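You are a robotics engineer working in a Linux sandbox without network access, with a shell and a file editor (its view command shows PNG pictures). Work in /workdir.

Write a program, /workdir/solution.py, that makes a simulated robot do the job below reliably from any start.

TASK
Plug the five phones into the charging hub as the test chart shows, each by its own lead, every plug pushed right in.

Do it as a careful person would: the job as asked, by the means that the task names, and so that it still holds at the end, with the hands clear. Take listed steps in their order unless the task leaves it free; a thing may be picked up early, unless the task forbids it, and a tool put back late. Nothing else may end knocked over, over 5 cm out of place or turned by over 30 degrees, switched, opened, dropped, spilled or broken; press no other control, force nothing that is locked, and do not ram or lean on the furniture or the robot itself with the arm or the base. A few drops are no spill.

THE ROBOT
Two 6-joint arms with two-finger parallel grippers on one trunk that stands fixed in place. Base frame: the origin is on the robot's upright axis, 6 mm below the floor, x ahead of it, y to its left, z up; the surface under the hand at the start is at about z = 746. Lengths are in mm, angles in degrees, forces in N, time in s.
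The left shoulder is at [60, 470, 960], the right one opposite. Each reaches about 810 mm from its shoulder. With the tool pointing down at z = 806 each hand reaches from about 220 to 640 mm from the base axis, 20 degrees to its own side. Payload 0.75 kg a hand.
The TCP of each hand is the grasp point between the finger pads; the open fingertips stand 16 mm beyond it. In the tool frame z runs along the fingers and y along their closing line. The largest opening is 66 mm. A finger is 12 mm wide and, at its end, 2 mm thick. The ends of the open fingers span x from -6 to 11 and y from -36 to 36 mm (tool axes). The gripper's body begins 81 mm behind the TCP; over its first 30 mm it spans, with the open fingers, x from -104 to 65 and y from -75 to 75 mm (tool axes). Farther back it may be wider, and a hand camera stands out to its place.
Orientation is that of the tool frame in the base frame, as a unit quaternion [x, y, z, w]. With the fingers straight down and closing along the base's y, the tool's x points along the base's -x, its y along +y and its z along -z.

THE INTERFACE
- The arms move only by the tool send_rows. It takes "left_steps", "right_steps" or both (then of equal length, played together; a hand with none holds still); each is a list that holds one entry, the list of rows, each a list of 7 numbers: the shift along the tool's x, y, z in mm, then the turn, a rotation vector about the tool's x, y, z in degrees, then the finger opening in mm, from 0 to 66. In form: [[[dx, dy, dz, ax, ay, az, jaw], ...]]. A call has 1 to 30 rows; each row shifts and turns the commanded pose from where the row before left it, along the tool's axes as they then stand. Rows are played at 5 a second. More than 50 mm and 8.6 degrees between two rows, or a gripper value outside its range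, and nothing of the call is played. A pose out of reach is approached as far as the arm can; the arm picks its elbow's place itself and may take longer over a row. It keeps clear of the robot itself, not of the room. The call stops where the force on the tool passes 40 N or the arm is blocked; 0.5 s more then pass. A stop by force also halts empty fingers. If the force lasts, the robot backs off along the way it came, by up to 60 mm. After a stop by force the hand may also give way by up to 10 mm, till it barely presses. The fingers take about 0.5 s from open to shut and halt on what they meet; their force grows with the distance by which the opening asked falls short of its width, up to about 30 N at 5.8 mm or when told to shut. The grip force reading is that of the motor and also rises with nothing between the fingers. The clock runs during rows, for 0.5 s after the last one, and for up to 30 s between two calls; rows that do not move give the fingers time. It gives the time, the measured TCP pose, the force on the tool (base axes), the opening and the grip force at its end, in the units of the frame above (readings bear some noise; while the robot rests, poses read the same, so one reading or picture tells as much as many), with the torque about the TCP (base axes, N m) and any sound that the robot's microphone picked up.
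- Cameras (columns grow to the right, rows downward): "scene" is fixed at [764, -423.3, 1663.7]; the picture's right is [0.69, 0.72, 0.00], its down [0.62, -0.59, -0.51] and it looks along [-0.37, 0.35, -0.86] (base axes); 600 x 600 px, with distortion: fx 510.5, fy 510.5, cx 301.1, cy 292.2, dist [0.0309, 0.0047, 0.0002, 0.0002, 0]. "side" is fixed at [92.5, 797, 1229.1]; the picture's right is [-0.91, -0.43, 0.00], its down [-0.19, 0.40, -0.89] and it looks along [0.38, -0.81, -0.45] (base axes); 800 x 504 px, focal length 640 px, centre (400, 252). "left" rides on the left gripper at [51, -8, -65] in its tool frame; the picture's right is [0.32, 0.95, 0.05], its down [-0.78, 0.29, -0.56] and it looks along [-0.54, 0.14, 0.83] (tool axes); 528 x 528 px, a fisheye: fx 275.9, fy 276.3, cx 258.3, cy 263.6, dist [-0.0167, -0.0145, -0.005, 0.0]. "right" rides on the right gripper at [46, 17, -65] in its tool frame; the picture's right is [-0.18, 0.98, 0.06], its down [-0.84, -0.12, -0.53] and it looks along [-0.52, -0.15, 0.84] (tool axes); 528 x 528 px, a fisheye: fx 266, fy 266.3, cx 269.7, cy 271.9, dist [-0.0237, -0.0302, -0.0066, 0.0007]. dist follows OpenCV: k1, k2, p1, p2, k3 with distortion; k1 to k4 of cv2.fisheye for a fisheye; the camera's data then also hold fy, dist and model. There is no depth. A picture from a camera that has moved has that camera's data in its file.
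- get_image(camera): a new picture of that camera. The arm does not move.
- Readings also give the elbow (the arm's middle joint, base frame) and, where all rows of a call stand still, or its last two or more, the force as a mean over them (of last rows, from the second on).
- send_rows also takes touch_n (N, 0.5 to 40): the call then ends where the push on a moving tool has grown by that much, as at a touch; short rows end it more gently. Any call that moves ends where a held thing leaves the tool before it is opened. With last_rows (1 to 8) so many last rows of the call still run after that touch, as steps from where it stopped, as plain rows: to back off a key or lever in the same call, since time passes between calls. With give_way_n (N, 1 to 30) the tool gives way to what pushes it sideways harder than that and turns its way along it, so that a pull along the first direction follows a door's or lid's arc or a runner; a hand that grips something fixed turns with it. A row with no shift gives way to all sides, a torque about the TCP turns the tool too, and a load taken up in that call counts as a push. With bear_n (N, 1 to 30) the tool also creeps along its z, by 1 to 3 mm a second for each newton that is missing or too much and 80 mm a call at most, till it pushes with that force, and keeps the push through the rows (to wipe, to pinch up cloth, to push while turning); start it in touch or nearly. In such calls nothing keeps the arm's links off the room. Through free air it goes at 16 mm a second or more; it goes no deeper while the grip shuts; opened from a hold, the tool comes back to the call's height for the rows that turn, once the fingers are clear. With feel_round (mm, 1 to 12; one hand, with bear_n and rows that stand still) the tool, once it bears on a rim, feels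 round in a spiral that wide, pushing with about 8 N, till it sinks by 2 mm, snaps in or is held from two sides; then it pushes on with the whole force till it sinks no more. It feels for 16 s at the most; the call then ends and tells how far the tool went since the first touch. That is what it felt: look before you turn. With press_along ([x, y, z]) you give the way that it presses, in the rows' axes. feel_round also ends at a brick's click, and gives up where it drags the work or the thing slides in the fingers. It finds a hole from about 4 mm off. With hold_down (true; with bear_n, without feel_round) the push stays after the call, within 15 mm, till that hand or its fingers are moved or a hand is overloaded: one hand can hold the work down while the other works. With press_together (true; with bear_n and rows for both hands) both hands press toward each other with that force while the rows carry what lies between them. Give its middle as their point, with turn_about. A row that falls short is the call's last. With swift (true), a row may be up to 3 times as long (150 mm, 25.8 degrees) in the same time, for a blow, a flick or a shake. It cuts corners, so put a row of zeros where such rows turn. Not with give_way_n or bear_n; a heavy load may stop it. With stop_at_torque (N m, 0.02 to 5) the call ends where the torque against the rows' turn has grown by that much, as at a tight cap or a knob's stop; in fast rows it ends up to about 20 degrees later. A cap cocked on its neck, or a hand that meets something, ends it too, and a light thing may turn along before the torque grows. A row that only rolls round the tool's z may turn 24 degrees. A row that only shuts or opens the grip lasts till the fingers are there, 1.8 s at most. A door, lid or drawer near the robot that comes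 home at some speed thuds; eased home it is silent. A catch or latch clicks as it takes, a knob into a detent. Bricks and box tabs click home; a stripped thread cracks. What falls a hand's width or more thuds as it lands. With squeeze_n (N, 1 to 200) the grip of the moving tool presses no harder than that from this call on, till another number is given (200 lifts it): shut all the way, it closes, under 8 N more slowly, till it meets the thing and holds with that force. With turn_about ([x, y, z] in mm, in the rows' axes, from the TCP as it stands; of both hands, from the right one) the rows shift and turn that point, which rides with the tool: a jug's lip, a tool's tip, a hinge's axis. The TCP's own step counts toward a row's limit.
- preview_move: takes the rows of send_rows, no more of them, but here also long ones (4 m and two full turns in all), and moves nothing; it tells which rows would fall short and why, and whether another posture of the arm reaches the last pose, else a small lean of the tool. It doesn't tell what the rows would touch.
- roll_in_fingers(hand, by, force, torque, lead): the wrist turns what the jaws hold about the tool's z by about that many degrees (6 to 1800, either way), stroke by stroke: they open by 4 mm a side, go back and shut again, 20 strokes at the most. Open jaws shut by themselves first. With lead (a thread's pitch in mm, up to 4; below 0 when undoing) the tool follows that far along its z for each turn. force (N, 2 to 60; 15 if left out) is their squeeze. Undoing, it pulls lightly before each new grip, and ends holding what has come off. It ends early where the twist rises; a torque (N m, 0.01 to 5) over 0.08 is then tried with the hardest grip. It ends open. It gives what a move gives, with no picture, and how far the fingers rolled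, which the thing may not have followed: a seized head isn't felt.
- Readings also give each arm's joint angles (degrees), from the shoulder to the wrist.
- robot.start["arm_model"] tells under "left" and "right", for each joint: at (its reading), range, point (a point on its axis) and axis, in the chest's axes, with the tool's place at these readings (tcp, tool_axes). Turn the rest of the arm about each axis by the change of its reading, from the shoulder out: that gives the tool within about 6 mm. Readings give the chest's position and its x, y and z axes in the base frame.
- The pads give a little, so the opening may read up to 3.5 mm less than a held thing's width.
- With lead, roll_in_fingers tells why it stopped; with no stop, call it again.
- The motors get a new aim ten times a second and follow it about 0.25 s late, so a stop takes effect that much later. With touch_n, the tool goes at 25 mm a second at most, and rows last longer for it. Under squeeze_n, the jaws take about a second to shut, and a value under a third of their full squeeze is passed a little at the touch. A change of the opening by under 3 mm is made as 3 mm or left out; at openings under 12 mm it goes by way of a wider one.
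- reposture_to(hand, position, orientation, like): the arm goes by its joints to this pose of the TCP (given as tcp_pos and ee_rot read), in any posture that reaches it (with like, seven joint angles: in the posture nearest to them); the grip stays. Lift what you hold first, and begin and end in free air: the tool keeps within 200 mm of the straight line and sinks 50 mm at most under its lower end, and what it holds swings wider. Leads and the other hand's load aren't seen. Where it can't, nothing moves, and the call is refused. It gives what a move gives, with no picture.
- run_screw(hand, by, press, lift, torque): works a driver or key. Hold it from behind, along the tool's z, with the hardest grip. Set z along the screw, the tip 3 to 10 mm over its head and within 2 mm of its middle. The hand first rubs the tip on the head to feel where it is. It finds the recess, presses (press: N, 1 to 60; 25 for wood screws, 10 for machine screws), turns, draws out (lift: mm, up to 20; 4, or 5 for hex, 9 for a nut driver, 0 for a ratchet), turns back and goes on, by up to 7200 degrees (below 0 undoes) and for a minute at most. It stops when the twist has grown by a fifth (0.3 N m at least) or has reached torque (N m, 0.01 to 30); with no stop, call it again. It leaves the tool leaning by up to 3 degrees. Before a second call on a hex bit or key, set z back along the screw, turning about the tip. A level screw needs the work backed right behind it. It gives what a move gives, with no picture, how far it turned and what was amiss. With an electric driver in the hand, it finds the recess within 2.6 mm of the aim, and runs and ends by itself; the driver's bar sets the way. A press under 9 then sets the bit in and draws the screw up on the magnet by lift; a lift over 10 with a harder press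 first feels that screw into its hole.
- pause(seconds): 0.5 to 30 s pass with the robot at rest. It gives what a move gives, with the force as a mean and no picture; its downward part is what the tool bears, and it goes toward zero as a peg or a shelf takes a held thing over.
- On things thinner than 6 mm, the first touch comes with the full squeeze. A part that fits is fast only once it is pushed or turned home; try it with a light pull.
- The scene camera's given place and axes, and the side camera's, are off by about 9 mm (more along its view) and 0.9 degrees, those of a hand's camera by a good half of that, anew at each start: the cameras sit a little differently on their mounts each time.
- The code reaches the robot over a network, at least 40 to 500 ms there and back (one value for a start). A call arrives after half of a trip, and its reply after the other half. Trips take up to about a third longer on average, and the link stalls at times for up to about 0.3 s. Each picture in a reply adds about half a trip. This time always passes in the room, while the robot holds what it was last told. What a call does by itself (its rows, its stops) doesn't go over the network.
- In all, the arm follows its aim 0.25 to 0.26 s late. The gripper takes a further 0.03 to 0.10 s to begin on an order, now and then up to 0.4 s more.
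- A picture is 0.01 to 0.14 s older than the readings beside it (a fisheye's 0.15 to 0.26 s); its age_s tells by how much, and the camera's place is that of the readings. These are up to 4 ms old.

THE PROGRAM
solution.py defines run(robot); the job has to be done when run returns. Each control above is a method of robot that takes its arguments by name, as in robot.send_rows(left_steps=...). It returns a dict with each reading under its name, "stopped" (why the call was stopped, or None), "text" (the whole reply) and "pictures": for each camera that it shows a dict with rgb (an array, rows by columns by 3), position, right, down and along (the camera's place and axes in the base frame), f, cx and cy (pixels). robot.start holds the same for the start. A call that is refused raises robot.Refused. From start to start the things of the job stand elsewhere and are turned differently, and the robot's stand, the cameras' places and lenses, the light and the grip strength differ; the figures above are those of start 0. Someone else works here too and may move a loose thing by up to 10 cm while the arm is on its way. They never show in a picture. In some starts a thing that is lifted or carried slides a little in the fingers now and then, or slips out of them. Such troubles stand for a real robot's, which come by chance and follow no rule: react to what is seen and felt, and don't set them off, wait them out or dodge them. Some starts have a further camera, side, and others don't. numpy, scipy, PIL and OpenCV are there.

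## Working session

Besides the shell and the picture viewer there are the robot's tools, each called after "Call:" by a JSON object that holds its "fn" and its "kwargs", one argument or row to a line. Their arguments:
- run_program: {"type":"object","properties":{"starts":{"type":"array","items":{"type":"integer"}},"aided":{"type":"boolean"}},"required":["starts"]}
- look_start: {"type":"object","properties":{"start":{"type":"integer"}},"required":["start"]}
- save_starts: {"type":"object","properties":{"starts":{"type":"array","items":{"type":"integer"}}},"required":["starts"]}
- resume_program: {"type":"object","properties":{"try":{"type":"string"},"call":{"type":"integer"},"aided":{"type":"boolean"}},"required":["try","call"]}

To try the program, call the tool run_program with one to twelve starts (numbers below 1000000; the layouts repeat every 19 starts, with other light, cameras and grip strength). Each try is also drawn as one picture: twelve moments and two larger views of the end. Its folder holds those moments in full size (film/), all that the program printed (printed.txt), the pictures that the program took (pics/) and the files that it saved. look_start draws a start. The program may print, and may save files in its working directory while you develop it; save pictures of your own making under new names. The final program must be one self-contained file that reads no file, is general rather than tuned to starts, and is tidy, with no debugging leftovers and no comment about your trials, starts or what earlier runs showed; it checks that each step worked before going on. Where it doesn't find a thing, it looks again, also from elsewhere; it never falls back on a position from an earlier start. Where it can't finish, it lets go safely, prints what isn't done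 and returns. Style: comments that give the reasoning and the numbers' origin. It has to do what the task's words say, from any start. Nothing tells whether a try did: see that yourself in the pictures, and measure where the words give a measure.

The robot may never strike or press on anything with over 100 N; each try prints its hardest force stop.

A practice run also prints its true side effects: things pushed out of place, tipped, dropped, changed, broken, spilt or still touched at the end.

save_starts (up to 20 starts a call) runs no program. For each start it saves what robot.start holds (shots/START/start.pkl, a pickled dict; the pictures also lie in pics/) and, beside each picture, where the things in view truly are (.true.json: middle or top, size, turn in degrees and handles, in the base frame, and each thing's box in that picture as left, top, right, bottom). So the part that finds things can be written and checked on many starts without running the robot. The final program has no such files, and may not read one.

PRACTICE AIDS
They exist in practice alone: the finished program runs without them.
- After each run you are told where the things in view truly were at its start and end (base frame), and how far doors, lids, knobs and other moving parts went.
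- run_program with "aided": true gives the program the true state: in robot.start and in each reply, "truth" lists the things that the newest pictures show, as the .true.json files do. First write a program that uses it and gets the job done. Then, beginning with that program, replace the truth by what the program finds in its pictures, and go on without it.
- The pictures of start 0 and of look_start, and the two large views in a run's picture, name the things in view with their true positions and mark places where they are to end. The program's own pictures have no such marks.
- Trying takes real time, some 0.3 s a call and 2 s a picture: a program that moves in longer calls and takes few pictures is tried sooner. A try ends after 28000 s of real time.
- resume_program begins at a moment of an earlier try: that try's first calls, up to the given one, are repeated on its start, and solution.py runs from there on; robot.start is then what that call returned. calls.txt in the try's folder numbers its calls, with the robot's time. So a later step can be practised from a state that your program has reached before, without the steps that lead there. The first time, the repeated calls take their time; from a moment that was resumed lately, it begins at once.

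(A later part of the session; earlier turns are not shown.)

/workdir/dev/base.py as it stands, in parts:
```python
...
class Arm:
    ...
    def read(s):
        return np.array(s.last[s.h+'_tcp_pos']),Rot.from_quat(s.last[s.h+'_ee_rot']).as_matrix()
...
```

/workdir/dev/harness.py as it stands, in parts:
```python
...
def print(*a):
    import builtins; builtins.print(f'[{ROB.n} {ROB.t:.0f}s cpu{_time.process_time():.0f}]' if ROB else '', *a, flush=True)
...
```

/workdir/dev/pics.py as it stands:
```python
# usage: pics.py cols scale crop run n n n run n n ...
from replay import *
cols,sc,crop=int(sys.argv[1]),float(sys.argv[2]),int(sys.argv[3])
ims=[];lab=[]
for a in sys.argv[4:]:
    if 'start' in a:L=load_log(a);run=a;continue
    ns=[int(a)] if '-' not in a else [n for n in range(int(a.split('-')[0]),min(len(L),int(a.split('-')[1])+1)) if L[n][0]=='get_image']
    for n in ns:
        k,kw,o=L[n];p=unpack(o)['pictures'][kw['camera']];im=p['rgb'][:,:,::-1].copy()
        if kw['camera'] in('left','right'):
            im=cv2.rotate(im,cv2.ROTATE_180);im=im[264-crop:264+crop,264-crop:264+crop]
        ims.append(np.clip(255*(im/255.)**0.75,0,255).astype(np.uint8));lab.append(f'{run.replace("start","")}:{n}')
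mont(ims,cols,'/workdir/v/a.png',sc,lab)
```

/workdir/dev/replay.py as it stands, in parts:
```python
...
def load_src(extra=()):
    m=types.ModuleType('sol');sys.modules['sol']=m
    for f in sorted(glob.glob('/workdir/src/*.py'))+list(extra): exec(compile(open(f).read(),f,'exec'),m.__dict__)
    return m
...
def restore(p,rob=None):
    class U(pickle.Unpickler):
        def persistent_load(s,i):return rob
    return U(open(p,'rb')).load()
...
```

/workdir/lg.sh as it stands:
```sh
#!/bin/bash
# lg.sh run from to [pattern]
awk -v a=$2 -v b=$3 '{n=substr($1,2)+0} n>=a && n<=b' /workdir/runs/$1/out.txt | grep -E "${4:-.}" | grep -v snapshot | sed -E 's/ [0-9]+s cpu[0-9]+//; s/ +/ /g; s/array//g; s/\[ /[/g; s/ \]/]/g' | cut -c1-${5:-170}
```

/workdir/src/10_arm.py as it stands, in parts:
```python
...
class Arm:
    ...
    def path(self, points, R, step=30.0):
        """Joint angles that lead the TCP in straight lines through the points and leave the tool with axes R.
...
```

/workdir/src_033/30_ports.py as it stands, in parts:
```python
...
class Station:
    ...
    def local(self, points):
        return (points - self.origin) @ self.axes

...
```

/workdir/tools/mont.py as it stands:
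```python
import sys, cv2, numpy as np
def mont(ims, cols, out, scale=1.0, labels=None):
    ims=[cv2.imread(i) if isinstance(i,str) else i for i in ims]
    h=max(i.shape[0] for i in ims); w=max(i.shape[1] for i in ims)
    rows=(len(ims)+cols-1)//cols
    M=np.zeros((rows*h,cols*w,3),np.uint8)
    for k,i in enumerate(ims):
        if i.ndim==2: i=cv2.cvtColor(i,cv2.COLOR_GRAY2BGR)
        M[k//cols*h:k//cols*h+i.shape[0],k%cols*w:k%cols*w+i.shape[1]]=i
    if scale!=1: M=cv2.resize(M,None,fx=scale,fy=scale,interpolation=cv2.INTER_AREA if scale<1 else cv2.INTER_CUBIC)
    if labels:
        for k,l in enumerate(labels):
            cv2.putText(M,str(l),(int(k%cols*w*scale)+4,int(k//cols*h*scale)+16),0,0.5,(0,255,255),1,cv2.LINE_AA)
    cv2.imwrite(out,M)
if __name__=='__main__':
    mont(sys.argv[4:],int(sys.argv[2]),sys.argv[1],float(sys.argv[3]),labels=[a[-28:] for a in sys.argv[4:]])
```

View /workdir/v/a.png

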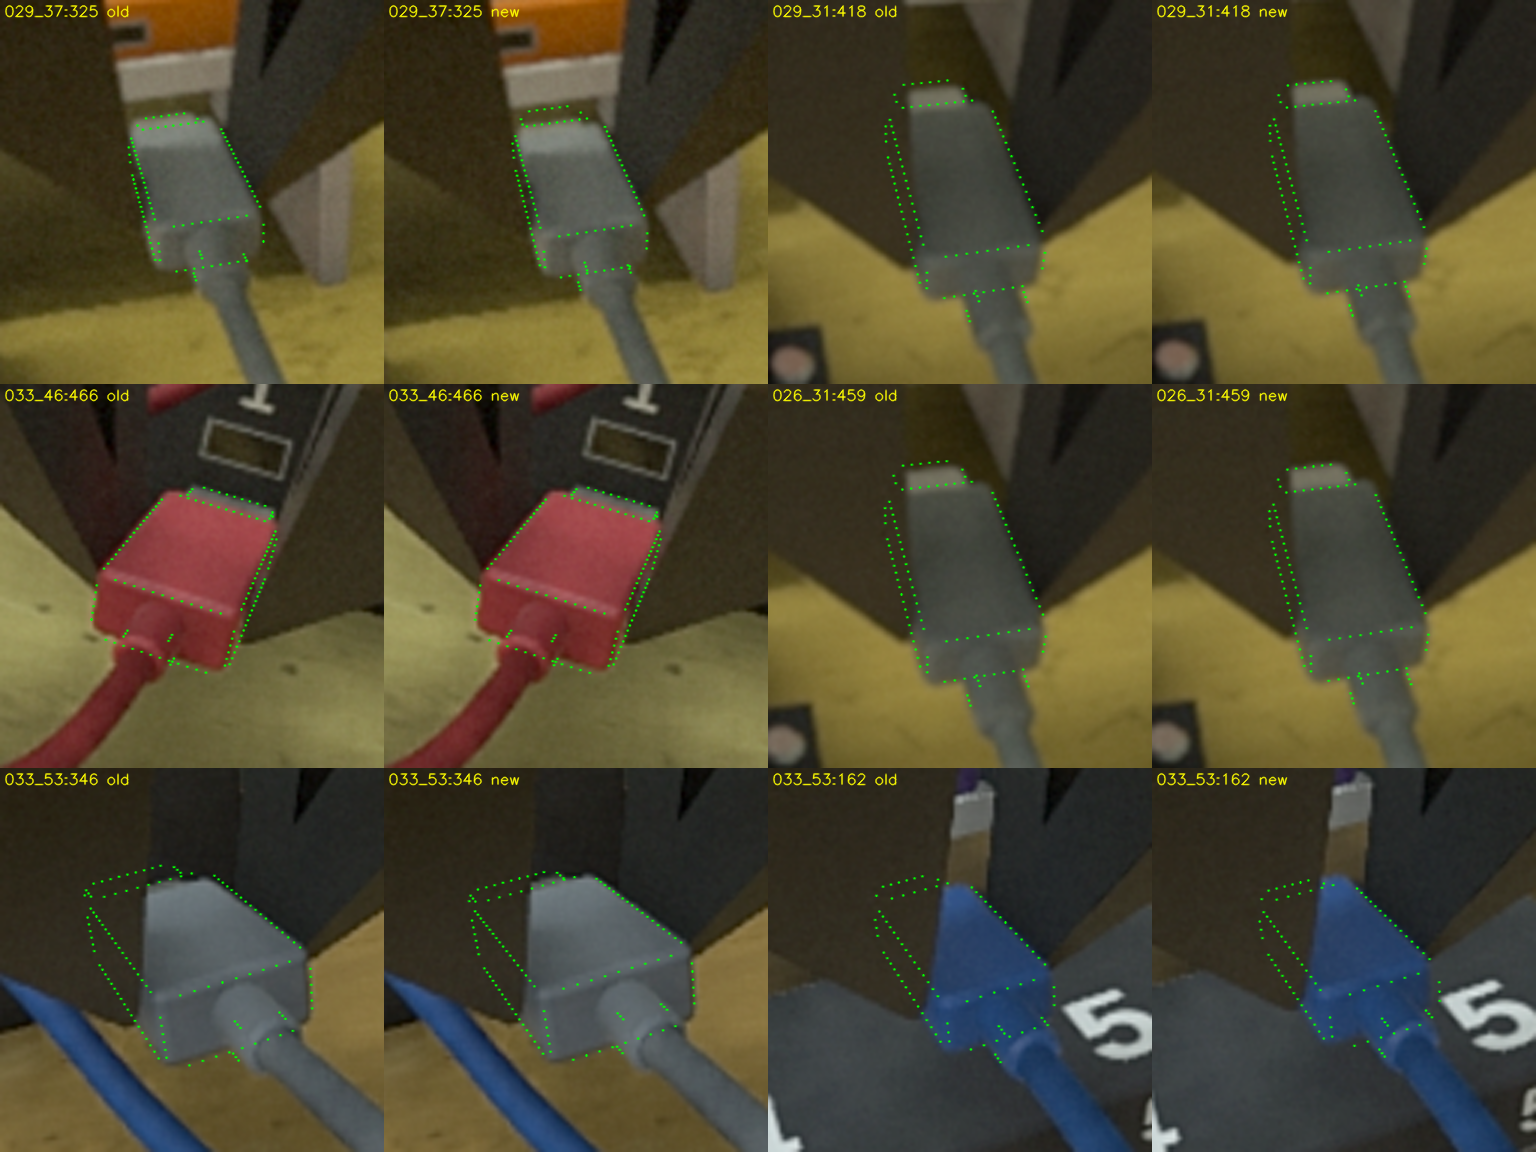

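```bash
cd /workdir && ./lg.sh 033_start48 338 430 "=====|lined|push|NOTE|ROBOT" 90 | awk '{printf "%s | ", $0} /NOTE|=====/{print ""}' | sed -E 's/ \[[-0-9. ]*\] 1[15]\.[0-9]//g; s/\[[0-9]+\] push //g'; echo; ./lg.sh 033_start48 600 690 "=====|lined|push|NOTE|ROBOT" 90 | awk '{printf "%s | ", $0} /NOTE|=====/{print ""}' | sed -E 's/ \[[-0-9. ]*\] 1[15]\.[0-9]//g; s/\[[0-9]+\] push //g'; echo; echo;  ./lg.sh 033_start44 380 480 "=====|fit|lined|push|NOTE|ROBOT" 90 | awk '{printf "%s | ", $0} /NOTE|=====/{print ""}' | sed -E 's/ \[[-0-9. ]*\] 1[145]\.[0-9]//g; s/\[[0-9]+\] push //g'
```

```text
[340] lined [-1.67 -0.52 0.45] | [342] lined [-2.01 -0.02 0.46] | 0 [-0.17 -0.97 0.04] | 3 [0.21 -1.39 0.08] | 6 [0.32 -1.18 0.21] | 9 [1.64 -1.38 -0.01] | [347] ROBOT: ['heard: snap'] | 12 [4.62 -1.14 0.26] | 15 [5.93 -1.32 0.07] | 18 [6.06 -1.63 -0.01] | [352] ===== the wide yellow plug | 
[368] lined [-2.31 -1.4 -0.18] | [370] lined [-1.95 0.34 -0.47] | [372] lined [-1.53 -1.1 -0.07] | 0 [1.36 -1.78 0.17] | 3 [1.73 -1.75 0.09] | 6 [1.84 -1.68 0.06] | 9 [4.78 -1.08 0.35] | 12 [5.82 -1.4 0.27] | 15 [6.09 -1.7 0.23] | 18 [8.97 -2.12 0.81] | [380] ROBOT: ['heard: snap'] | 21 [10.97 -2.12 0.56] | 24 [11.06 -2.33 0.56] | [384] ===== the slim white plug | 
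[398] lined [-1.07 -1.18 -0.35] | 0 [0.33 -2.17 -1.26] | 3 [0.23 -2.38 -1.37] | 6 [0.42 -2.42 -1.46] | 9 [0.38 -2.72 -1.74] | 12 [0.27 -2.89 -2.05] | [403] NOTE missed the slim white plug [-0.91 0.] [0.27 -2.89 -2.05] | 
[408] lined [-1.62 -1.39 0.41] | 0 [0.86 -1.44 0.81] | 3 [0.84 -1.68 0.81] | 6 [0.84 -1.8 0.72] | 9 [1.18 -2.22 -0.69] | 12 [1.38 -2.84 -0.94] | [413] NOTE missed the slim white plug [-0.91 0.9] [1.38 -2.84 -0.94] | 
[418] lined [-1.81 -0.09 -1.6] | [420] lined [-1.56 -1.86 -0.73] | [422] lined [-2.21 -0.51 -0.87] | 0 [1.1 -1.09 -0.81] | 3 [1.57 -1.51 -0.86] | 6 [1.7 -1.35 -0.96] | 9 [4.27 -0.53 -1.] | [427] ROBOT: ['heard: snap'] | 12 [7.18 -0.58 -1.18] | 15 [7.31 -0.83 -1.22] | 
[613] lined [-1.68 -0.86 -0.12] | 0 [1.1 -1.22 0.09] | 3 [1.14 -1.64 -0.07] | 6 [1.12 -1.84 -0.16] | 9 [1.52 -2.07 -1.75] | 12 [1.61 -2.29 -1.94] | [618] NOTE missed the slim red plug [-0.73 0.] [1.61 -2.29 -1.94] | 
[623] lined [-1.33 -0.98 1.5] | 0 [1.02 -1.62 0.07] | 3 [1.05 -1.82 0.08] | 6 [1.07 -2.09 -0.] | 9 [1.27 -2.43 -0.46] | 12 [1.34 -2.71 -0.64] | [628] NOTE missed the slim red plug [-0.73 0.9] [1.34 -2.71 -0.64] | 
[633] lined [-2.03 -0.56 -1.34] | 0 [1.04 -1.71 -1.34] | 3 [0.91 -2.03 -1.53] | 6 [1. -2.27 -1.62] | 9 [1.29 -3.15 -1.92] | 12 [1.37 -3.27 -2.02] | [638] NOTE missed the slim red plug [-0.73 -0.9] [1.37 -3.27 -2.02] | 
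[643] lined [-1.5 0.51 -0.89] | [645] lined [-1.68 0.16 -0.27] | 0 [-0.25 -0.62 -0.34] | 3 [0.65 -0.73 -0.35] | 6 [0.74 -0.95 -0.34] | 9 [2.78 -0.43 -0.34] | 12 [4.08 -0.51 -0.32] | [651] ROBOT: ['heard: snap'] | 15 [6.13 -1.02 -0.51] | 18 [6.09 -1.32 -0.34] | [655] ===== the wide red plug | 
[671] lined [-2.75 -1.76 -0.72] | [673] lined [-1.77 -0.16 -0.73] | [675] lined [-2.87 -1.08 0.81] | [677] lined [-2.02 -0.25 0.03] | 0 [0.76 -1.24 -0.41] | 3 [0.84 -1.48 -0.42] | 6 [2.56 -0.7 -0.22] | 9 [4.32 -0.51 -0.48] | 12 [5.36 -0.61 -0.45] | [683] ROBOT: ['heard: snap'] | 15 [9.29 -0.29 -0.33] | 18 [9.36 -0.56 -0.46] | [687] ===== the slim blue plug | 


[383] fit [3.84, 3.87, 3.84, 3.79] [0.2 0.53 0.62] [0.19 1.54 0.42] | [385] lined [-3.8 -0.52 -1.46] | [387] lined [-3.23 -0.79 -0.03] | 0 [-1.99 -2.48 -1.72] | 3 [-1.29 -2.39 -1.91] | 6 [-0.32 -0.9 -1.97] | 9 [0.11 0.24 -2.73] | 12 [0.74 2.16 -3.49] | [392] NOTE missed the wide red plug [-0.27 0.] [0.74 2.16 -3.49] | 
[395] fit [4.12, 4.08, 4.12, 4.12] [0.69 0.33 -0.59] [0.66 -1.83 0.36] | [397] lined [-2.32 -0.67 0.76] | 0 [-0.41 -1.1 -0.95] | 3 [0.42 -1.89 -0.71] | 6 [1.64 -1.43 -0.28] | 9 [1.1 1.7 -2.26] | 12 [1.87 2.14 -2.73] | [402] NOTE missed the wide red plug [-0.27 0.9] [1.87 2.14 -2.73] | 
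[405] fit [4.11, 4.07, 4.1, 4.07] [0.35 0.17 -0.23] [0.29 -3.01 -0.29] | [407] lined [-3.19 -1.25 -1.29] | [409] lined [-2.1 -0.92 -1.21] | 0 [0.01 -1.69 -2.2] | 3 [0.9 -1.19 -1.88] | 6 [1.71 -1.09 -1.82] | 9 [1.8 -0.48 -2.59] | 12 [2.04 1.92 -4.53] | [414] NOTE missed the wide red plug [-0.27 -0.9] [2.04 1.92 -4.53] | 
[417] fit [4.08, 4.04, 4.05, 4.04] [0.35 0.26 -0.17] [0.23 -4.37 0.37] | [419] lined [-2.67 0.89 -0.78] | [421] lined [-2.21 1.04 -0.76] | [423] lined [-1.81 -0.21 0.3] | [425] lined [-2.26 1.33 0.32] | 0 [0.09 0.06 -0.45] | 3 [0.97 0.24 -1.18] | 6 [1.47 0.27 -1.26] | 9 [2.11 3.11 -2.75] | 12 [2.37 3.04 -4.32] | [430] NOTE missed the wide red plug [0.93 0.] [2.37 3.04 -4.32] | 
[433] fit [4.04, 4.1, 4.1, 4.12] [0.27 0.09 -0.26] [-0.01 -1.41 -0.08] | [435] lined [-1.97 -1.98 -0.22] | 0 [0.2 -2.4 -0.68] | 3 [1.01 -2.59 -0.66] | 6 [1.89 -2.19 -0.78] | 9 [2.25 0.3 -2.58] | 12 [2.39 -3.6 -3.7] | [440] NOTE missed the wide red plug [-1.47 0.] [2.39 -3.6 -3.7] | 
[443] fit [4.21, 4.33, 4.33, 4.3] [-0.12 -0.04 0.1] [-0.75 -5.25 -0.3] | [445] lined [-1.3 -0.54 3.18] | [447] lined [-1.72 -0.82 0.43] | [449] lined [-1.98 0.13 1.67] | 0 [2.52 0.85 1.67] | 3 [2.67 0.28 1.78] | 6 [3.09 0.18 1.79] | 9 [3.1 -0.23 1.52] | 12 [3.23 -0.59 1.24] | [454] NOTE missed the wide red plug [-0.27 2.] [3.23 -0.59 1.24] | 
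[457] fit [4.21, 4.21, 4.22, 4.36] [-0.09 -0.08 0.07] [-0.56 -1.15 -0.39] | [459] lined [-1.32 -0.28 -2.35] | 0 [1.52 0.13 -1.73] | 3 [4.14 0.46 -1.71] | 6 [4.8 0.08 -1.69] | 9 [7.24 -0.29 -1.9] | [464] ROBOT: ['heard: snap'] | 12 [11.43 -0.19 -1.74] | 15 [11.96 -0.43 -1.92] | 18 [12.1 -0.72 -2.11] | [469] ===== the wide grey plug | 
```

```bash
cd /workdir/dev && python3 pics.py 4 1.1 170 033_start44 383 395 443 457 033_start48 431-450 && ../lg.sh 033_start48 431 450 . 200
```

```text
[431] ===== the wide white plug
[434] spot True [(0.67, 0.59, 1.09, 497.0, 241.0, 31), (0.54, 0.49, 0.23, 243.0, 180.0, 54)]
[436] spot False [(0.52, 0.52, 0.9, 436.0, 200.0, -145), (0.49, 0.55, 0.89, 398.0, 180.0, 30)]
[438] spot True [(0.68, 0.61, 1.08, 498.0, 242.0, 31)]
[438] Trying again: the left hand has no clear way to [499. 241. 779.].
[438] ===== the wide white plug
[441] spot False [(0.54, 0.57, 0.92, 426.0, 195.0, -148), (0.49, 0.55, 0.89, 394.0, 178.0, 30)]
[443] spot True [(0.68, 0.61, 1.07, 497.0, 241.0, 30)]
[443] Trying again: the left hand has no clear way to [497. 240. 779.].
[443] ===== the wide white plug
[446] spot False [(0.5, 0.54, 0.9, 421.0, 192.0, -151), (0.49, 0.55, 0.89, 398.0, 180.0, 31)]
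[448] spot True [(0.67, 0.61, 1.07, 497.0, 241.0, 31)]
[448] Trying again: the left hand has no clear way to [497. 241. 779.].
[448] ===== the wide white plug
```

View /workdir/v/a.png

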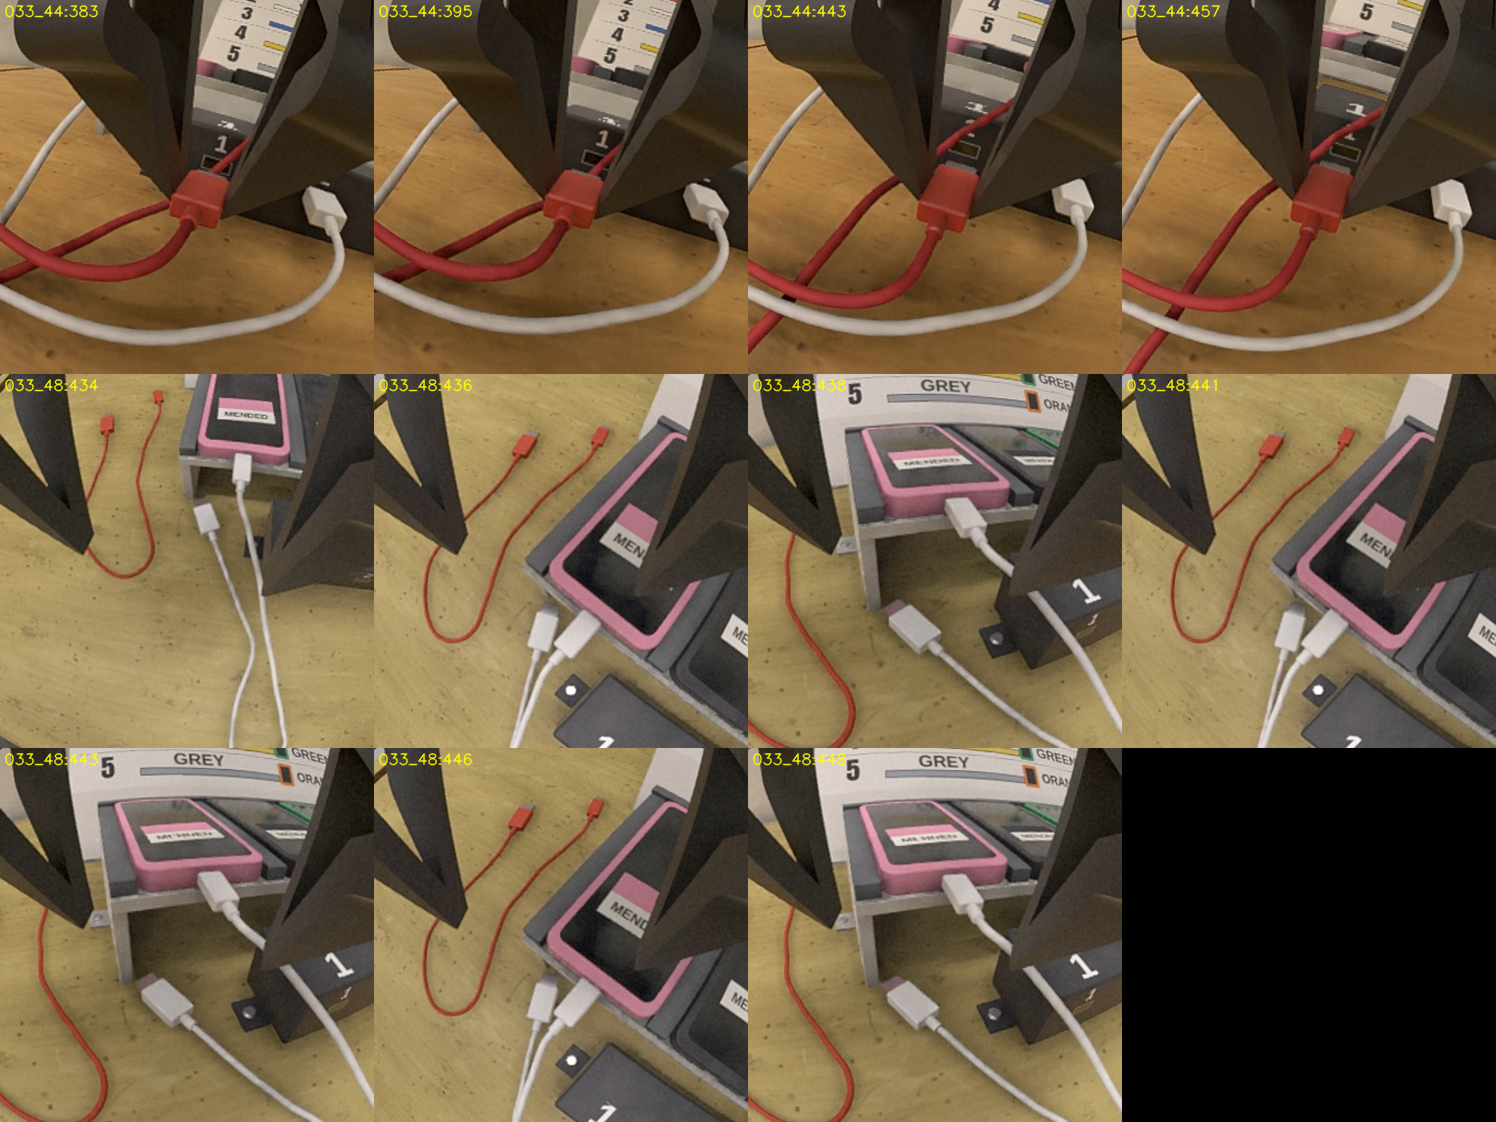

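```bash
cd /workdir && ./lg.sh 033_start52 0 600 "=====|stock|Trying|NOTE|shut|REFUSED|pick|out of" 190 | sed -E 's/gaps.*z / /; s/ 735\.[0-9]+//'
```

```text
[109] stock the wide red plug [485.8 332.43] 0.89 1.23
[109] stock the slim red plug [445.58 347.16] 0.82 1.38
[109] stock the wide blue plug [497.93 -346.34] 0.89 1.0
[109] stock the slim blue plug [402.86 -333.91] 0.88 1.08
[109] stock the wide yellow plug [641.73 276.74] 0.76 0.94
[109] stock the slim yellow plug [554.78 246.3] 0.84 1.0
[109] stock the wide white plug [459.29 210.85] 0.89 1.03
[109] stock the slim white plug [436.21 113.61] 0.87 1.11
[109] stock the wide grey plug [432.44 -389.51] 0.88 1.09
[109] stock the slim grey plug [447.08 -443.9] 0.87 1.07
[109] ===== the slim white plug
[114] pick left  [0.42 0. -0.91] q [43. 35. 102. -2. 19. 7.]
[118] shut [0.2 -1.06 0.13] 11.3
[135] ===== the wide white plug
[142] pick left  [0.52 -0. -0.86] q [37. 30. 116. -61. 12. 83.]
[148] shut [1.64 0.41 0.27] 14.0
[165] ===== the wide grey plug
[170] pick right  [0.52 -0. -0.86] q [0. 23. 132. 79. 22. -118.]
[174] shut [2.57 -2.21 0.11] 14.0
[191] ===== the slim grey plug
[198] pick right  [0.52 -0. -0.86] q [19. 24. 128. -73. 24. 124.]
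[202] shut [1.49 -2.16 -0.46] 11.3
[220] ===== the slim blue plug
[225] pick right  [0.6 0. -0.8] q [17. 21. 143. -19. -22. 14.]
[229] shut [2.53 1.51 -0.11] 11.3
[243] ===== the wide blue plug
[250] pick right  [0.22 0. -0.97] q [27. 30. 108. -19. 38. 91.]
[254] shut [-0.26 0.94 -0.56] 14.0
[269] ===== the slim yellow plug
[278] pick left  [-0.34 0. -0.94] q [21. 55. 58. 18. 80. -131.]
[281] NOTE blocked [-0.26 -0.29 7.32] [-8. 4. 10.4]
[283] Trying again: the slim yellow plug is hemmed in.
[283] ===== the slim yellow plug
[290] pick left  [-0.34 0. -0.94] q [21. 56. 58. 18. 80. -132.]
[293] NOTE blocked [-0.54 -4.06 7.] [-6.8 2.1 9.5]
[295] Trying again: the slim yellow plug is hemmed in.
[295] ===== the wide red plug
[300] pick left  [0.52 -0. -0.86] q [28. 30. 115. -58. 29. 106.]
[304] shut [0.49 -2.48 0.53] 14.0
[316] NOTE missed the wide red plug [0.53 0.] [1.28 -2.57 -0.7]
[328] NOTE missed the wide red plug [0.53 0.9] [1.64 -2.73 -0.3]
[351] ===== the slim red plug
[360] pick left  [0.52 -0. -0.86] q [39. 26. 123. -59. 32. 119.]
[364] shut [-0.39 -1.59 0.39] 11.3
[380] ===== the wide yellow plug
[385] pick left  [0.34 0. -0.94] q [34. 37. 95. -25. 43. 86.]
[389] shut [0.4 -1.37 0.62] 14.0
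[392] NOTE put down the wide yellow plug [300. 150.] 75 0 0.88
[406] pick right  [0.6 -0. -0.8] q [67. 59. 56. 3. 26. 0.]
[410] shut [1.17 -0. 0.58] 15.7
[413] NOTE put down the wide yellow plug [360. 120.] 75 0 0.88
[425] pick right  [0.6 -0. -0.8] q [71. 62. 50. -35. 43. 66.]
[431] shut [1.87 -0.33 2.41] 15.7
[434] NOTE put down the wide yellow plug [360. 120.] 75 0 0.88
[446] pick right  [0.6 -0. -0.8] q [71. 62. 51. -35. 42. 67.]
[452] shut [1.56 1.92 1.69] 15.4
[455] NOTE put down the wide yellow plug [360. 120.] 75 0 0.87
[467] pick right  [0.6 -0. -0.8] q [71. 62. 50. -34. 42. 65.]
[473] shut [1.96 1.07 2.45] 15.9
[476] NOTE put down the wide yellow plug [360. 120.] 75 -40 0.88
[481] Trying again: the wide yellow plug does not stay where it can be taken.
[481] ===== the wide yellow plug
[488] pick right  [0.52 -0. -0.86] q [69. 61. 51. -24. 44. 54.]
[494] shut [2.62 -0.16 1.02] 15.9
[497] NOTE put down the wide yellow plug [360. 120.] 75 -40 0.89
[509] pick right  [0.52 -0. -0.86] q [67. 59. 53. -14. 37. 32.]
[513] shut [0.67 0.76 0.48] 15.7
[516] NOTE put down the wide yellow plug [270. 60.] 50 40 0.99
[527] pick right  [0.21 0.08 -0.97] q [72. 64. 39. -13. 77. 103.]
[531] shut [-1.35 -0.26 -0.59] 7.0
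[534] NOTE put down the wide yellow plug [270. 60.] 0 48 0.98
[545] pick right  [0.22 0. -0.97] q [73. 64. 39. -11. 81. 121.]
[551] shut [-0.1 2.96 -0.72] 7.0
[554] NOTE put down the wide yellow plug [270. 60.] 75 -48 0.97
[555] ROBOT: ["right hand out of reach, approached as far as the arm can: row 2 (row 2: the arm would meet the robot's body; short by 21.0 mm and 7.0 degrees)"]
[556] REFUSED reposture_to it found no way there; nothing moved
[556] Trying again: the right arm was stopped (out of reach).
[557] ROBOT: ["right hand out of reach, approached as far as the arm can: row 2 (row 2: the arm would meet the robot's body; short by 3.0 mm and 0.0 degrees)"]
[558] REFUSED reposture_to it found no way there; nothing moved
[561] Trying again: the right arm was stopped (out of reach).
[561] ===== the wide yellow plug
[570] pick right  [0.52 -0. -0.86] q [57. 30. 113. 59. 16. -81.]
[574] shut [0.54 -0.85 1.24] 11.9
[577] NOTE put down the wide yellow plug [300. -90.] 50 40 1.0
[587] pick right  [0.33 -0. -0.95] q [61. 29. 110. -3. 21. 10.]
[591] shut [-0.02 -1.14 0.4] 11.3
[594] NOTE put down the wide yellow plug [270. -90.] 0 40 0.98
```

```bash
cd /workdir/dev && python3 pics.py 4 0.85 220 033_start52 269-290 380-446 && ../lg.sh 033_start52 269 295 "spot|above" 200; ../lg.sh 033_start52 600 900 "=====|Trying|NOTE|shut|out of" 140 | sed -E 's/, approached as far as the arm can//'
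```

```text
[273] spot True [(0.8, 0.77, 0.97, 511.0, 226.0, 30), (0.81, 0.75, 0.94, 500.0, 235.0, 31)]
[275] spot True [(0.79, 0.77, 1.01, 511.0, 226.0, 30), (0.82, 0.76, 0.97, 501.0, 236.0, 30)]
[280] above [-0.63 0.63 9.83]
[287] spot True [(0.73, 0.81, 1.01, 513.0, 225.0, 29), (0.87, 0.81, 0.97, 500.0, 238.0, 31)]
[292] above [-0.6 -0.18 10.83]
[603] ROBOT: ["right hand out of reach: row 11 (row 11: the arm would meet the robot's body; short by 5.0 
[604] Trying again: the right arm was stopped (out of reach).
[604] ===== the wide yellow plug
[608] ROBOT: ["right hand out of reach: row 11 (row 11: the arm would meet the robot's body; short by 11.0
[609] Trying again: the right arm was stopped (out of reach).
[609] ===== the slim yellow plug
[648] shut [1.31 -1.13 -0.5] 7.0
[651] NOTE put down the slim yellow plug [330. -240. 735.55] 50 -40 1.0
[656] ROBOT: ["right hand out of reach: row 4 (row 4: the arm would meet the robot's body; short by 4.0 mm
[657] Trying again: the right arm was stopped (out of reach).
[657] ===== the slim yellow plug
[665] ROBOT: ["right hand out of reach: row 14 (row 14: the arm would meet the robot's body; short by 6.0 
[666] Trying again: the right arm was stopped (out of reach).
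[666] ===== the wide yellow plug
[675] shut [1.89 -1.78 -0.42] 7.0
[678] NOTE put down the wide yellow plug [300. -180. 735.55] 50 -40 1.0
[679] ROBOT: ["right hand out of reach: row 4 (row 4: the arm would meet the robot's body; short by 11.0 m
[680] Trying again: the right arm was stopped (out of reach).
[681] ROBOT: ["right hand out of reach: row 2 (row 2: the arm would meet the robot's body; short by 15.0 m
[685] ROBOT: ["right hand out of reach: row 1 (row 1: the arm would meet the robot's body; short by 10.0 m
[686] Trying again: the right arm was stopped (out of reach).
[686] ===== the wide yellow plug
[704] shut [0.77 -1.13 -0.62] 7.0
[707] NOTE put down the wide yellow plug [300. -180. 735.55] 50 40 0.95
[723] shut [1.86 -0.03 -0.46] 7.0
[726] NOTE put down the wide yellow plug [300. -210. 735.55] 25 40 0.99
[740] shut [2.62 -1.21 -0.49] 7.0
[742] ROBOT: ["right hand out of reach: row 9 (row 9: the arm would meet the robot's body; short by 1.0 mm
[743] Trying again: the right arm was stopped (out of reach).
[744] ROBOT: ["right hand out of reach: row 2 (row 2: the arm would meet the robot's body; short by 2.0 mm
[748] Trying again: the right arm was stopped (out of reach).
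[748] ===== the slim yellow plug
[754] ROBOT: ["right hand out of reach: row 12 (row 12: the arm would meet the robot's body; short by 10.0
[755] Trying again: the right arm was stopped (out of reach).
[755] ===== the slim yellow plug
[762] NOTE haul the slim yellow plug [269.62 -83.78 735.55] [268.51 -221.97 735.55] 30 [331. -357.99 747.55] right
[767] shut [-0.87 0.19 -1.07] 3.2
[779] NOTE haul the slim yellow plug [269.42 -87.62 735.55] [329.51 -316.97 735.55] 75 [390.89 -451.28 747.55] right
[784] shut [0.24 -0.76 -1.01] 7.0
[793] NOTE haul the slim yellow plug [269.33 -87.76 735.55] [306.51 -351.97 735.55] 0 [370.17 -470. 747.55] right
[798] shut [-0.03 -1.16 -0.5] 3.2
[812] shut [1.48 -0.53 -0.37] 11.3
[832] ===== check
```

View /workdir/v/a.png

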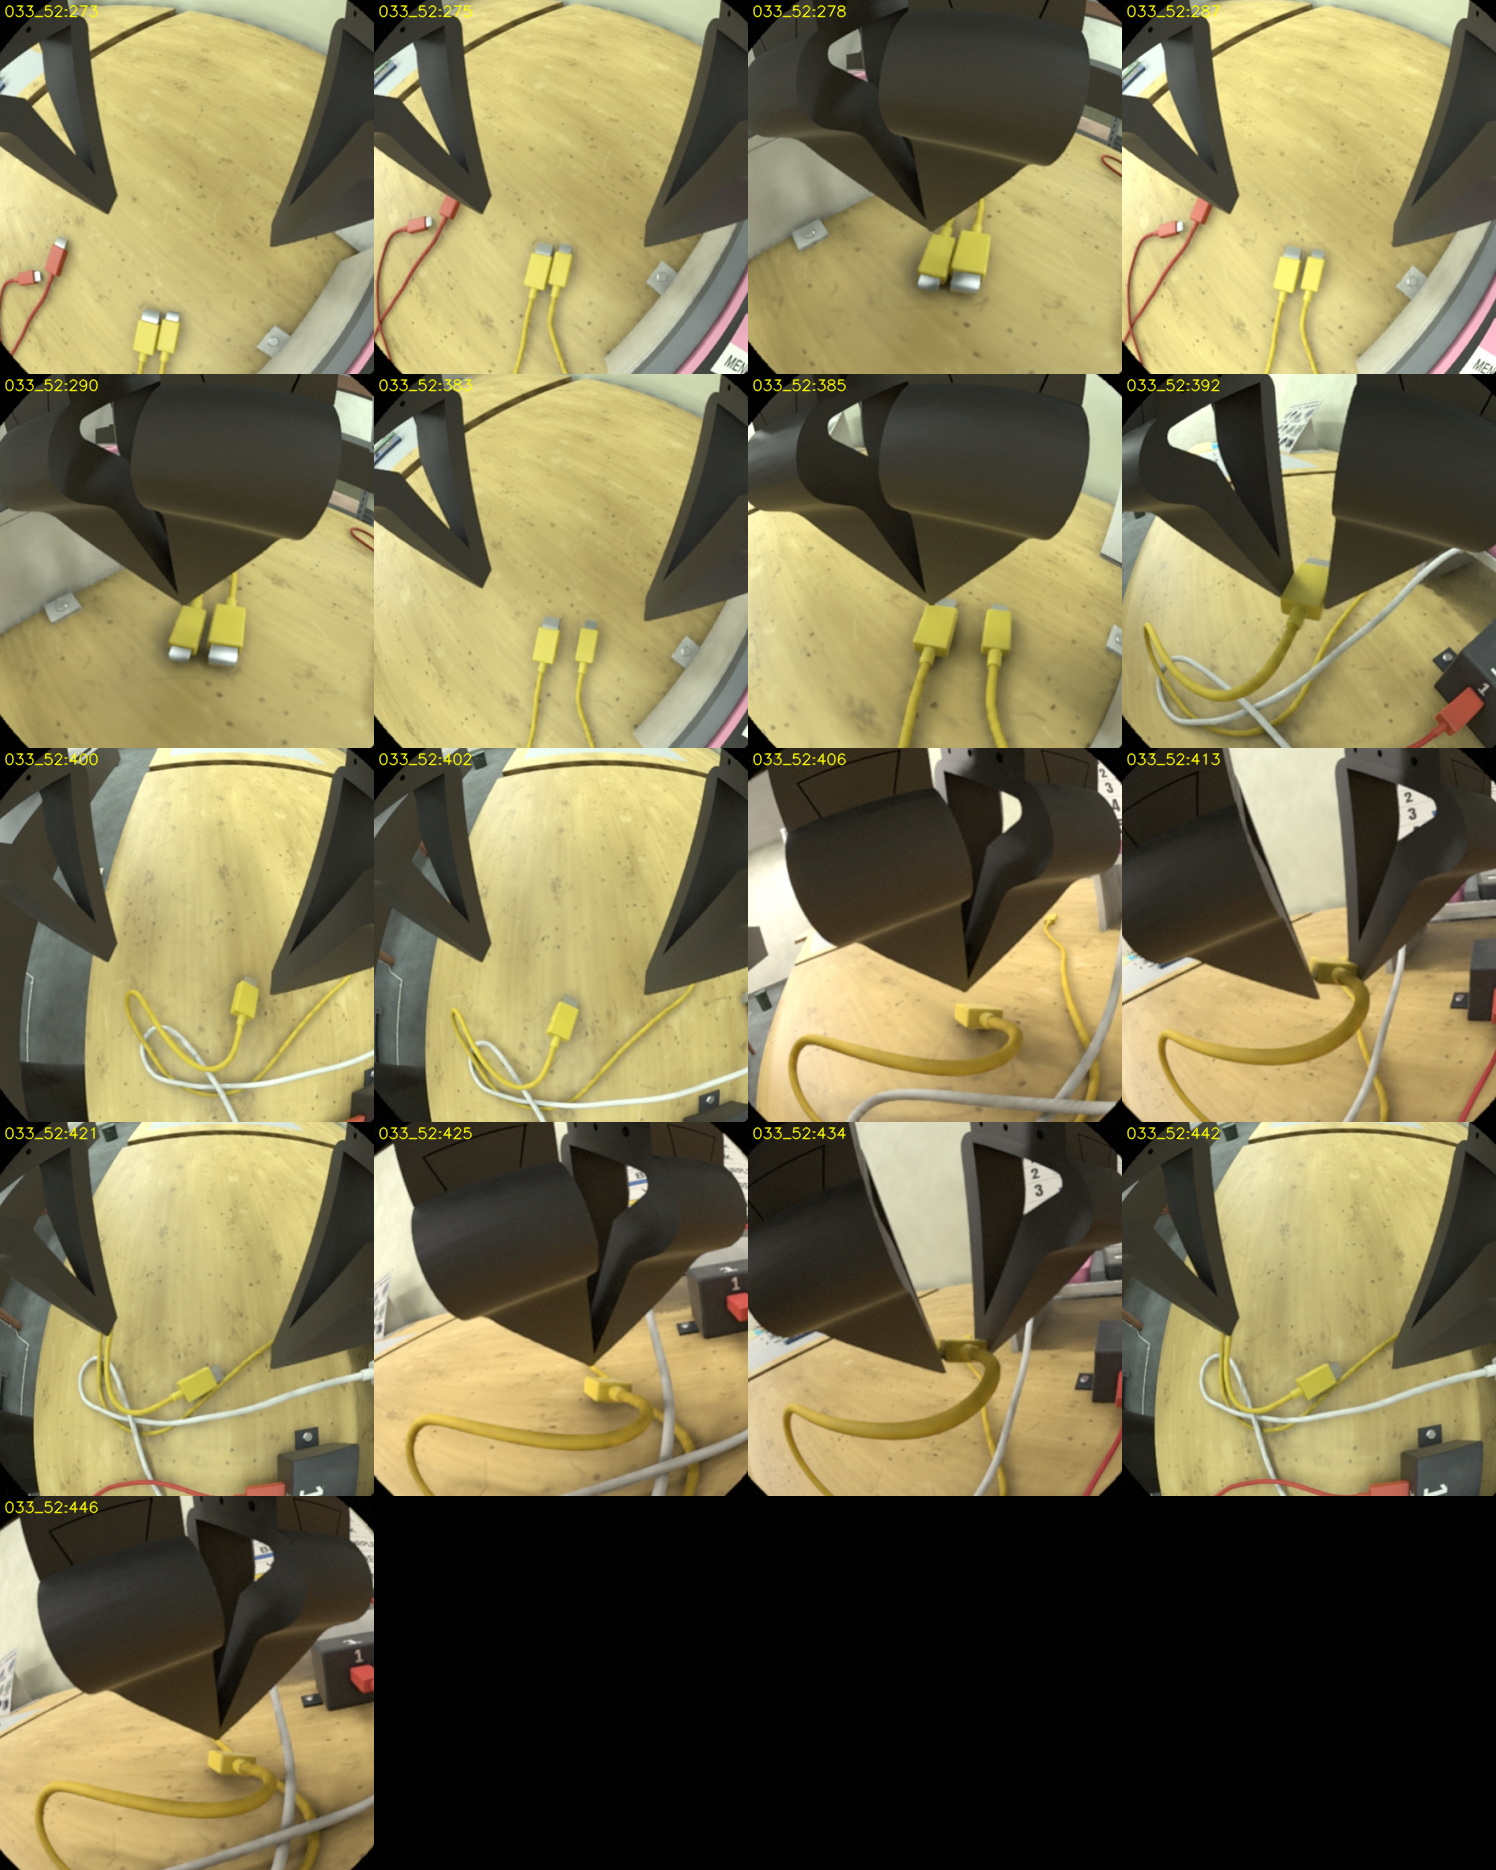

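```bash
cd /workdir/dev && cat > t60.py <<'EOT'
# put-downs: where, and how the next grip found the plug
from replay import *
import re
S=load_src()
for d in sorted(sum((glob.glob('/workdir/runs/'+a+'_start*') for a in sys.argv[1:]),[])):
    run=os.path.basename(d);T=open(d+'/out.txt').read().split('\n');out=[];w=None
    for i,l in enumerate(T):
        if 'snapshot' in l:sn=int(l.split()[-1]);w=None
        m=re.search(r'put down (the .*? plug) \[(.*?)\] (-?\d+) (-?\d+)',l)
        if m:
            w=w or restore(f'{d}/snap_{sn}.pkl');p=next(p for p in w.plugs if p.name==m[1]);c=np.array(m[2].split(),float)
            def st(x):
                if not x:return '?'
                dw=float(x.split()[-1])-p.shape.width;return 'F' if -1.5<dw<-.5 else 'S' if dw<-4 else 'T'
            pre=next(x for x in T[i::-1] if ' shut ' in x);nx=None
            for x in T[i:]:
                if '=====' in x and m[1] not in x:break
                if ' shut ' in x:nx=x;break
            seated=p.mate.port.__dict__.get('filled',p.mate.__dict__.get('seated'));a=p.mate.port.centre if seated else p.mate.centre
            lo=w.station.local(c)
            out.append(f"{m[1][4]}{p.colour[:2]} {st(pre)}>{st(nx)} ({lo[0]:.0f},{lo[1]:.0f},{m[3]}) r{m[4]} {'P' if seated else 'f'}{np.linalg.norm(c-a):.0f}")
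    if out:print(run[:3],run[9:],' | '.join(out[:7]))
EOT
python3 t60.py 022 026 029 033
```

```text
022 19 wye T>T (-93,124,25) r0 f372 | wbl T>T (-10,-217,-50) r0 f59 | wwh T>T (-106,5,-25) r0 f264
022 22 wye T>? (-99,183,50) r0 P257 | wgr T>T (61,-274,-25) r0 f147 | swh T>T (24,268,50) r0 P215
022 24 sye T>? (-99,-83,-25) r0 f583
022 25 sbl T>T (116,-303,-25) r0 f60 | wbl T>T (54,-278,-50) r0 P206 | sye T>T (-93,72,-25) r0 f564 | wye T>T (-95,102,0) r0 P201
022 26 wbl T>T (-110,-68,25) r0 f200
026 27 sye T>T (-107,247,50) r0 f326 | wye T>T (-10,198,25) r0 P222 | wwh T>T (-44,225,25) r0 P138 | sre T>T (-10,198,25) r0 f228
026 28 sye T>T (-113,16,-75) r0 f473 | wye T>T (-113,16,-75) r0 P192
026 30 wwh T>T (50,332,0) r0 P174 | wgr T>T (118,-301,50) r0 f76Traceback (most recent call last):
  File "/workdir/dev/t60.py", line 21, in <module>
    out.append(f"{m[1][4]}{p.colour[:2]} {st(pre)}>{st(nx)} ({lo[0]:.0f},{lo[1]:.0f},{m[3]}) r{m[4]} {'P' if seated else 'f'}{np.linalg.norm(c-a):.0f}")
                                                                                                                                             ~^~
TypeError: unsupported operand type(s) for -: 'float' and 'NoneType'
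```

```bash
cd /workdir/dev && python3 - <<'EOT'
s=open('t60.py').read()
s=s.replace("dw=float(x.split()[-1])-p.shape.width;return 'F' if -1.5<dw<-.5 else 'S' if dw<-4 else 'T'","W=np.array([float(l.split()[-1]) for l in T if ' shut ' in l]);W=W[(W>13)==(p.shape.kind=='wide')];W=W[W>9];u,n=np.unique(W,return_counts=True);dw=float(x.split()[-1])-u[n.argmax()];return 'F' if abs(dw)<.35 else 'S' if dw<-4 else 'T'")
s=s.replace("np.linalg.norm(c-a):.0f","0 if a is None else np.linalg.norm(c-a):.0f")
open('t60.py','w').write(s)
EOT
python3 t60.py 022 026 029 033
```

```text
022 19 wye F>F (-93,124,25) r0 f372 | wbl F>F (-10,-217,-50) r0 f59 | wwh F>F (-106,5,-25) r0 f264
022 22 wye F>? (-99,183,50) r0 P257 | wgr F>F (61,-274,-25) r0 f147 | swh F>F (24,268,50) r0 P215
022 24 sye F>? (-99,-83,-25) r0 f583
022 25 sbl F>F (116,-303,-25) r0 f60 | wbl F>F (54,-278,-50) r0 P206 | sye F>F (-93,72,-25) r0 f564 | wye F>F (-95,102,0) r0 P201
022 26 wbl F>F (-110,-68,25) r0 f200
026 27 sye F>F (-107,247,50) r0 f326 | wye F>F (-10,198,25) r0 P222 | wwh F>F (-44,225,25) r0 P138 | sre F>F (-10,198,25) r0 f228
026 28 sye F>F (-113,16,-75) r0 f473 | wye F>F (-113,16,-75) r0 P192
026 30 wwh F>F (50,332,0) r0 P174 | wgr F>F (118,-301,50) r0 f76
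026 31 wye F>? (-108,37,-25) r0 f0 | swh F>F (48,293,0) r0 f128
026 32 swh F>F (107,284,-25) r0 f55 | wbl F>F (74,-285,0) r0 f131 | wye F>F (47,287,25) r0 P295
026 33 sye F>F (-88,172,50) r0 f347 | wye F>F (-119,201,75) r0 P279
026 34 sye F>F (-52,193,50) r0 f343 | wye F>F (-92,45,-50) r0 P177
029 31 sye F>F (-114,96,25) r0 f443 | wye F>F (-105,7,-50) r0 P182 | swh T>F (75,326,50) r0 f108
029 35 sye F>F (-97,32,-50) r0 f425 | wye F>F (-103,92,-25) r0 P203 | swh F>F (-23,191,25) r0 f181
029 37 wye F>F (-94,115,50) r0 P206 | swh F>F (92,347,25) r0 f30
029 38 wbl F>F (-10,-217,-50) r0 f59 | wye F>F (-57,180,50) r0 f306 | wye F>? (-86,-88,-25) r0 f568 | sye S>T (-57,180,50) r-40 f270 | sye T>F (-90,154,25) r0 f242 | sye F>F (-119,157,25) r0 f247 | sye F>F (-119,157,25) r0 f247
029 39 wye F>F (-94,149,50) r0 P227 | sre T>F (102,344,50) r0 f75
029 40 wye F>F (-87,120,25) r0 P205
029 41 wye F>F (-69,182,75) r0 P237 | swh F>F (55,267,25) r0 f57
029 42 wbl F>F (-41,-255,-50) r0 f51 | sye F>F (-90,42,-25) r0 f463 | wye F>F (-98,162,75) r0 P239 | wgr F>F (110,-276,25) r0 f74
029 43 wye F>F (-113,40,25) r0 P194 | swh F>F (-56,244,75) r0 f58
033 44 sbl F>F (149,-331,-50) r0 f98 | wbl F>F (55,-278,-25) r0 P206 | sye F>F (-92,72,-25) r0 f565 | wye F>F (-120,40,-75) r0 P201
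033 45 wbl F>F (-88,-190,-50) r0 f117
033 46 sbl F>F (45,-278,-25) r0 P283 | sye F>F (-14,228,50) r0 f294 | wye F>F (-11,199,25) r0 P222 | wwh F>F (-77,251,50) r0 P175 | sre F>F (-44,225,25) r0 f228
033 47 sye F>F (-113,17,-75) r0 f474 | wye F>F (-143,-43,-75) r0 P224
033 48 sbl F>T (-87,-100,-25) r0 P134 | sbl T>T (-87,-100,25) r-40 P134 | sbl T>T (-87,-100,-25) r40 P134 | sbl T>S (-87,-100,-25) r40 P134 | sbl S>S (-87,-100,25) r-40 P134 | sbl S>S (-87,-100,25) r-40 P134 | sbl S>S (-115,-68,50) r40 P135
033 49 wwh F>F (51,362,25) r0 P202 | wgr T>F (87,-330,-50) r0 f103
033 50 sye F>F (-87,129,50) r0 f405 | wye F>F (-105,7,-50) r0 P182 | swh T>F (48,293,0) r0 f129
033 51 swh T>F (107,283,-25) r0 f54 | wbl T>F (74,-286,0) r0 f131 | wye F>F (-12,290,50) r0 P307
033 52 wye F>T (-119,201,75) r0 f226 | wye T>T (-58,173,75) r0 f185 | wye T>T (-58,173,75) r0 f185 | wye T>T (-58,173,75) r0 f185 | wye T>T (-58,173,75) r-40 f185 | wye T>T (-58,173,75) r-40 f186 | wye T>S (-147,111,50) r40 f294
033 53 sye F>F (-52,193,50) r0 f343 | wye F>F (-122,47,-75) r0 P205
033 54 sye F>F (-100,62,-50) r0 f408 | wye F>F (-97,32,-75) r0 P178
```

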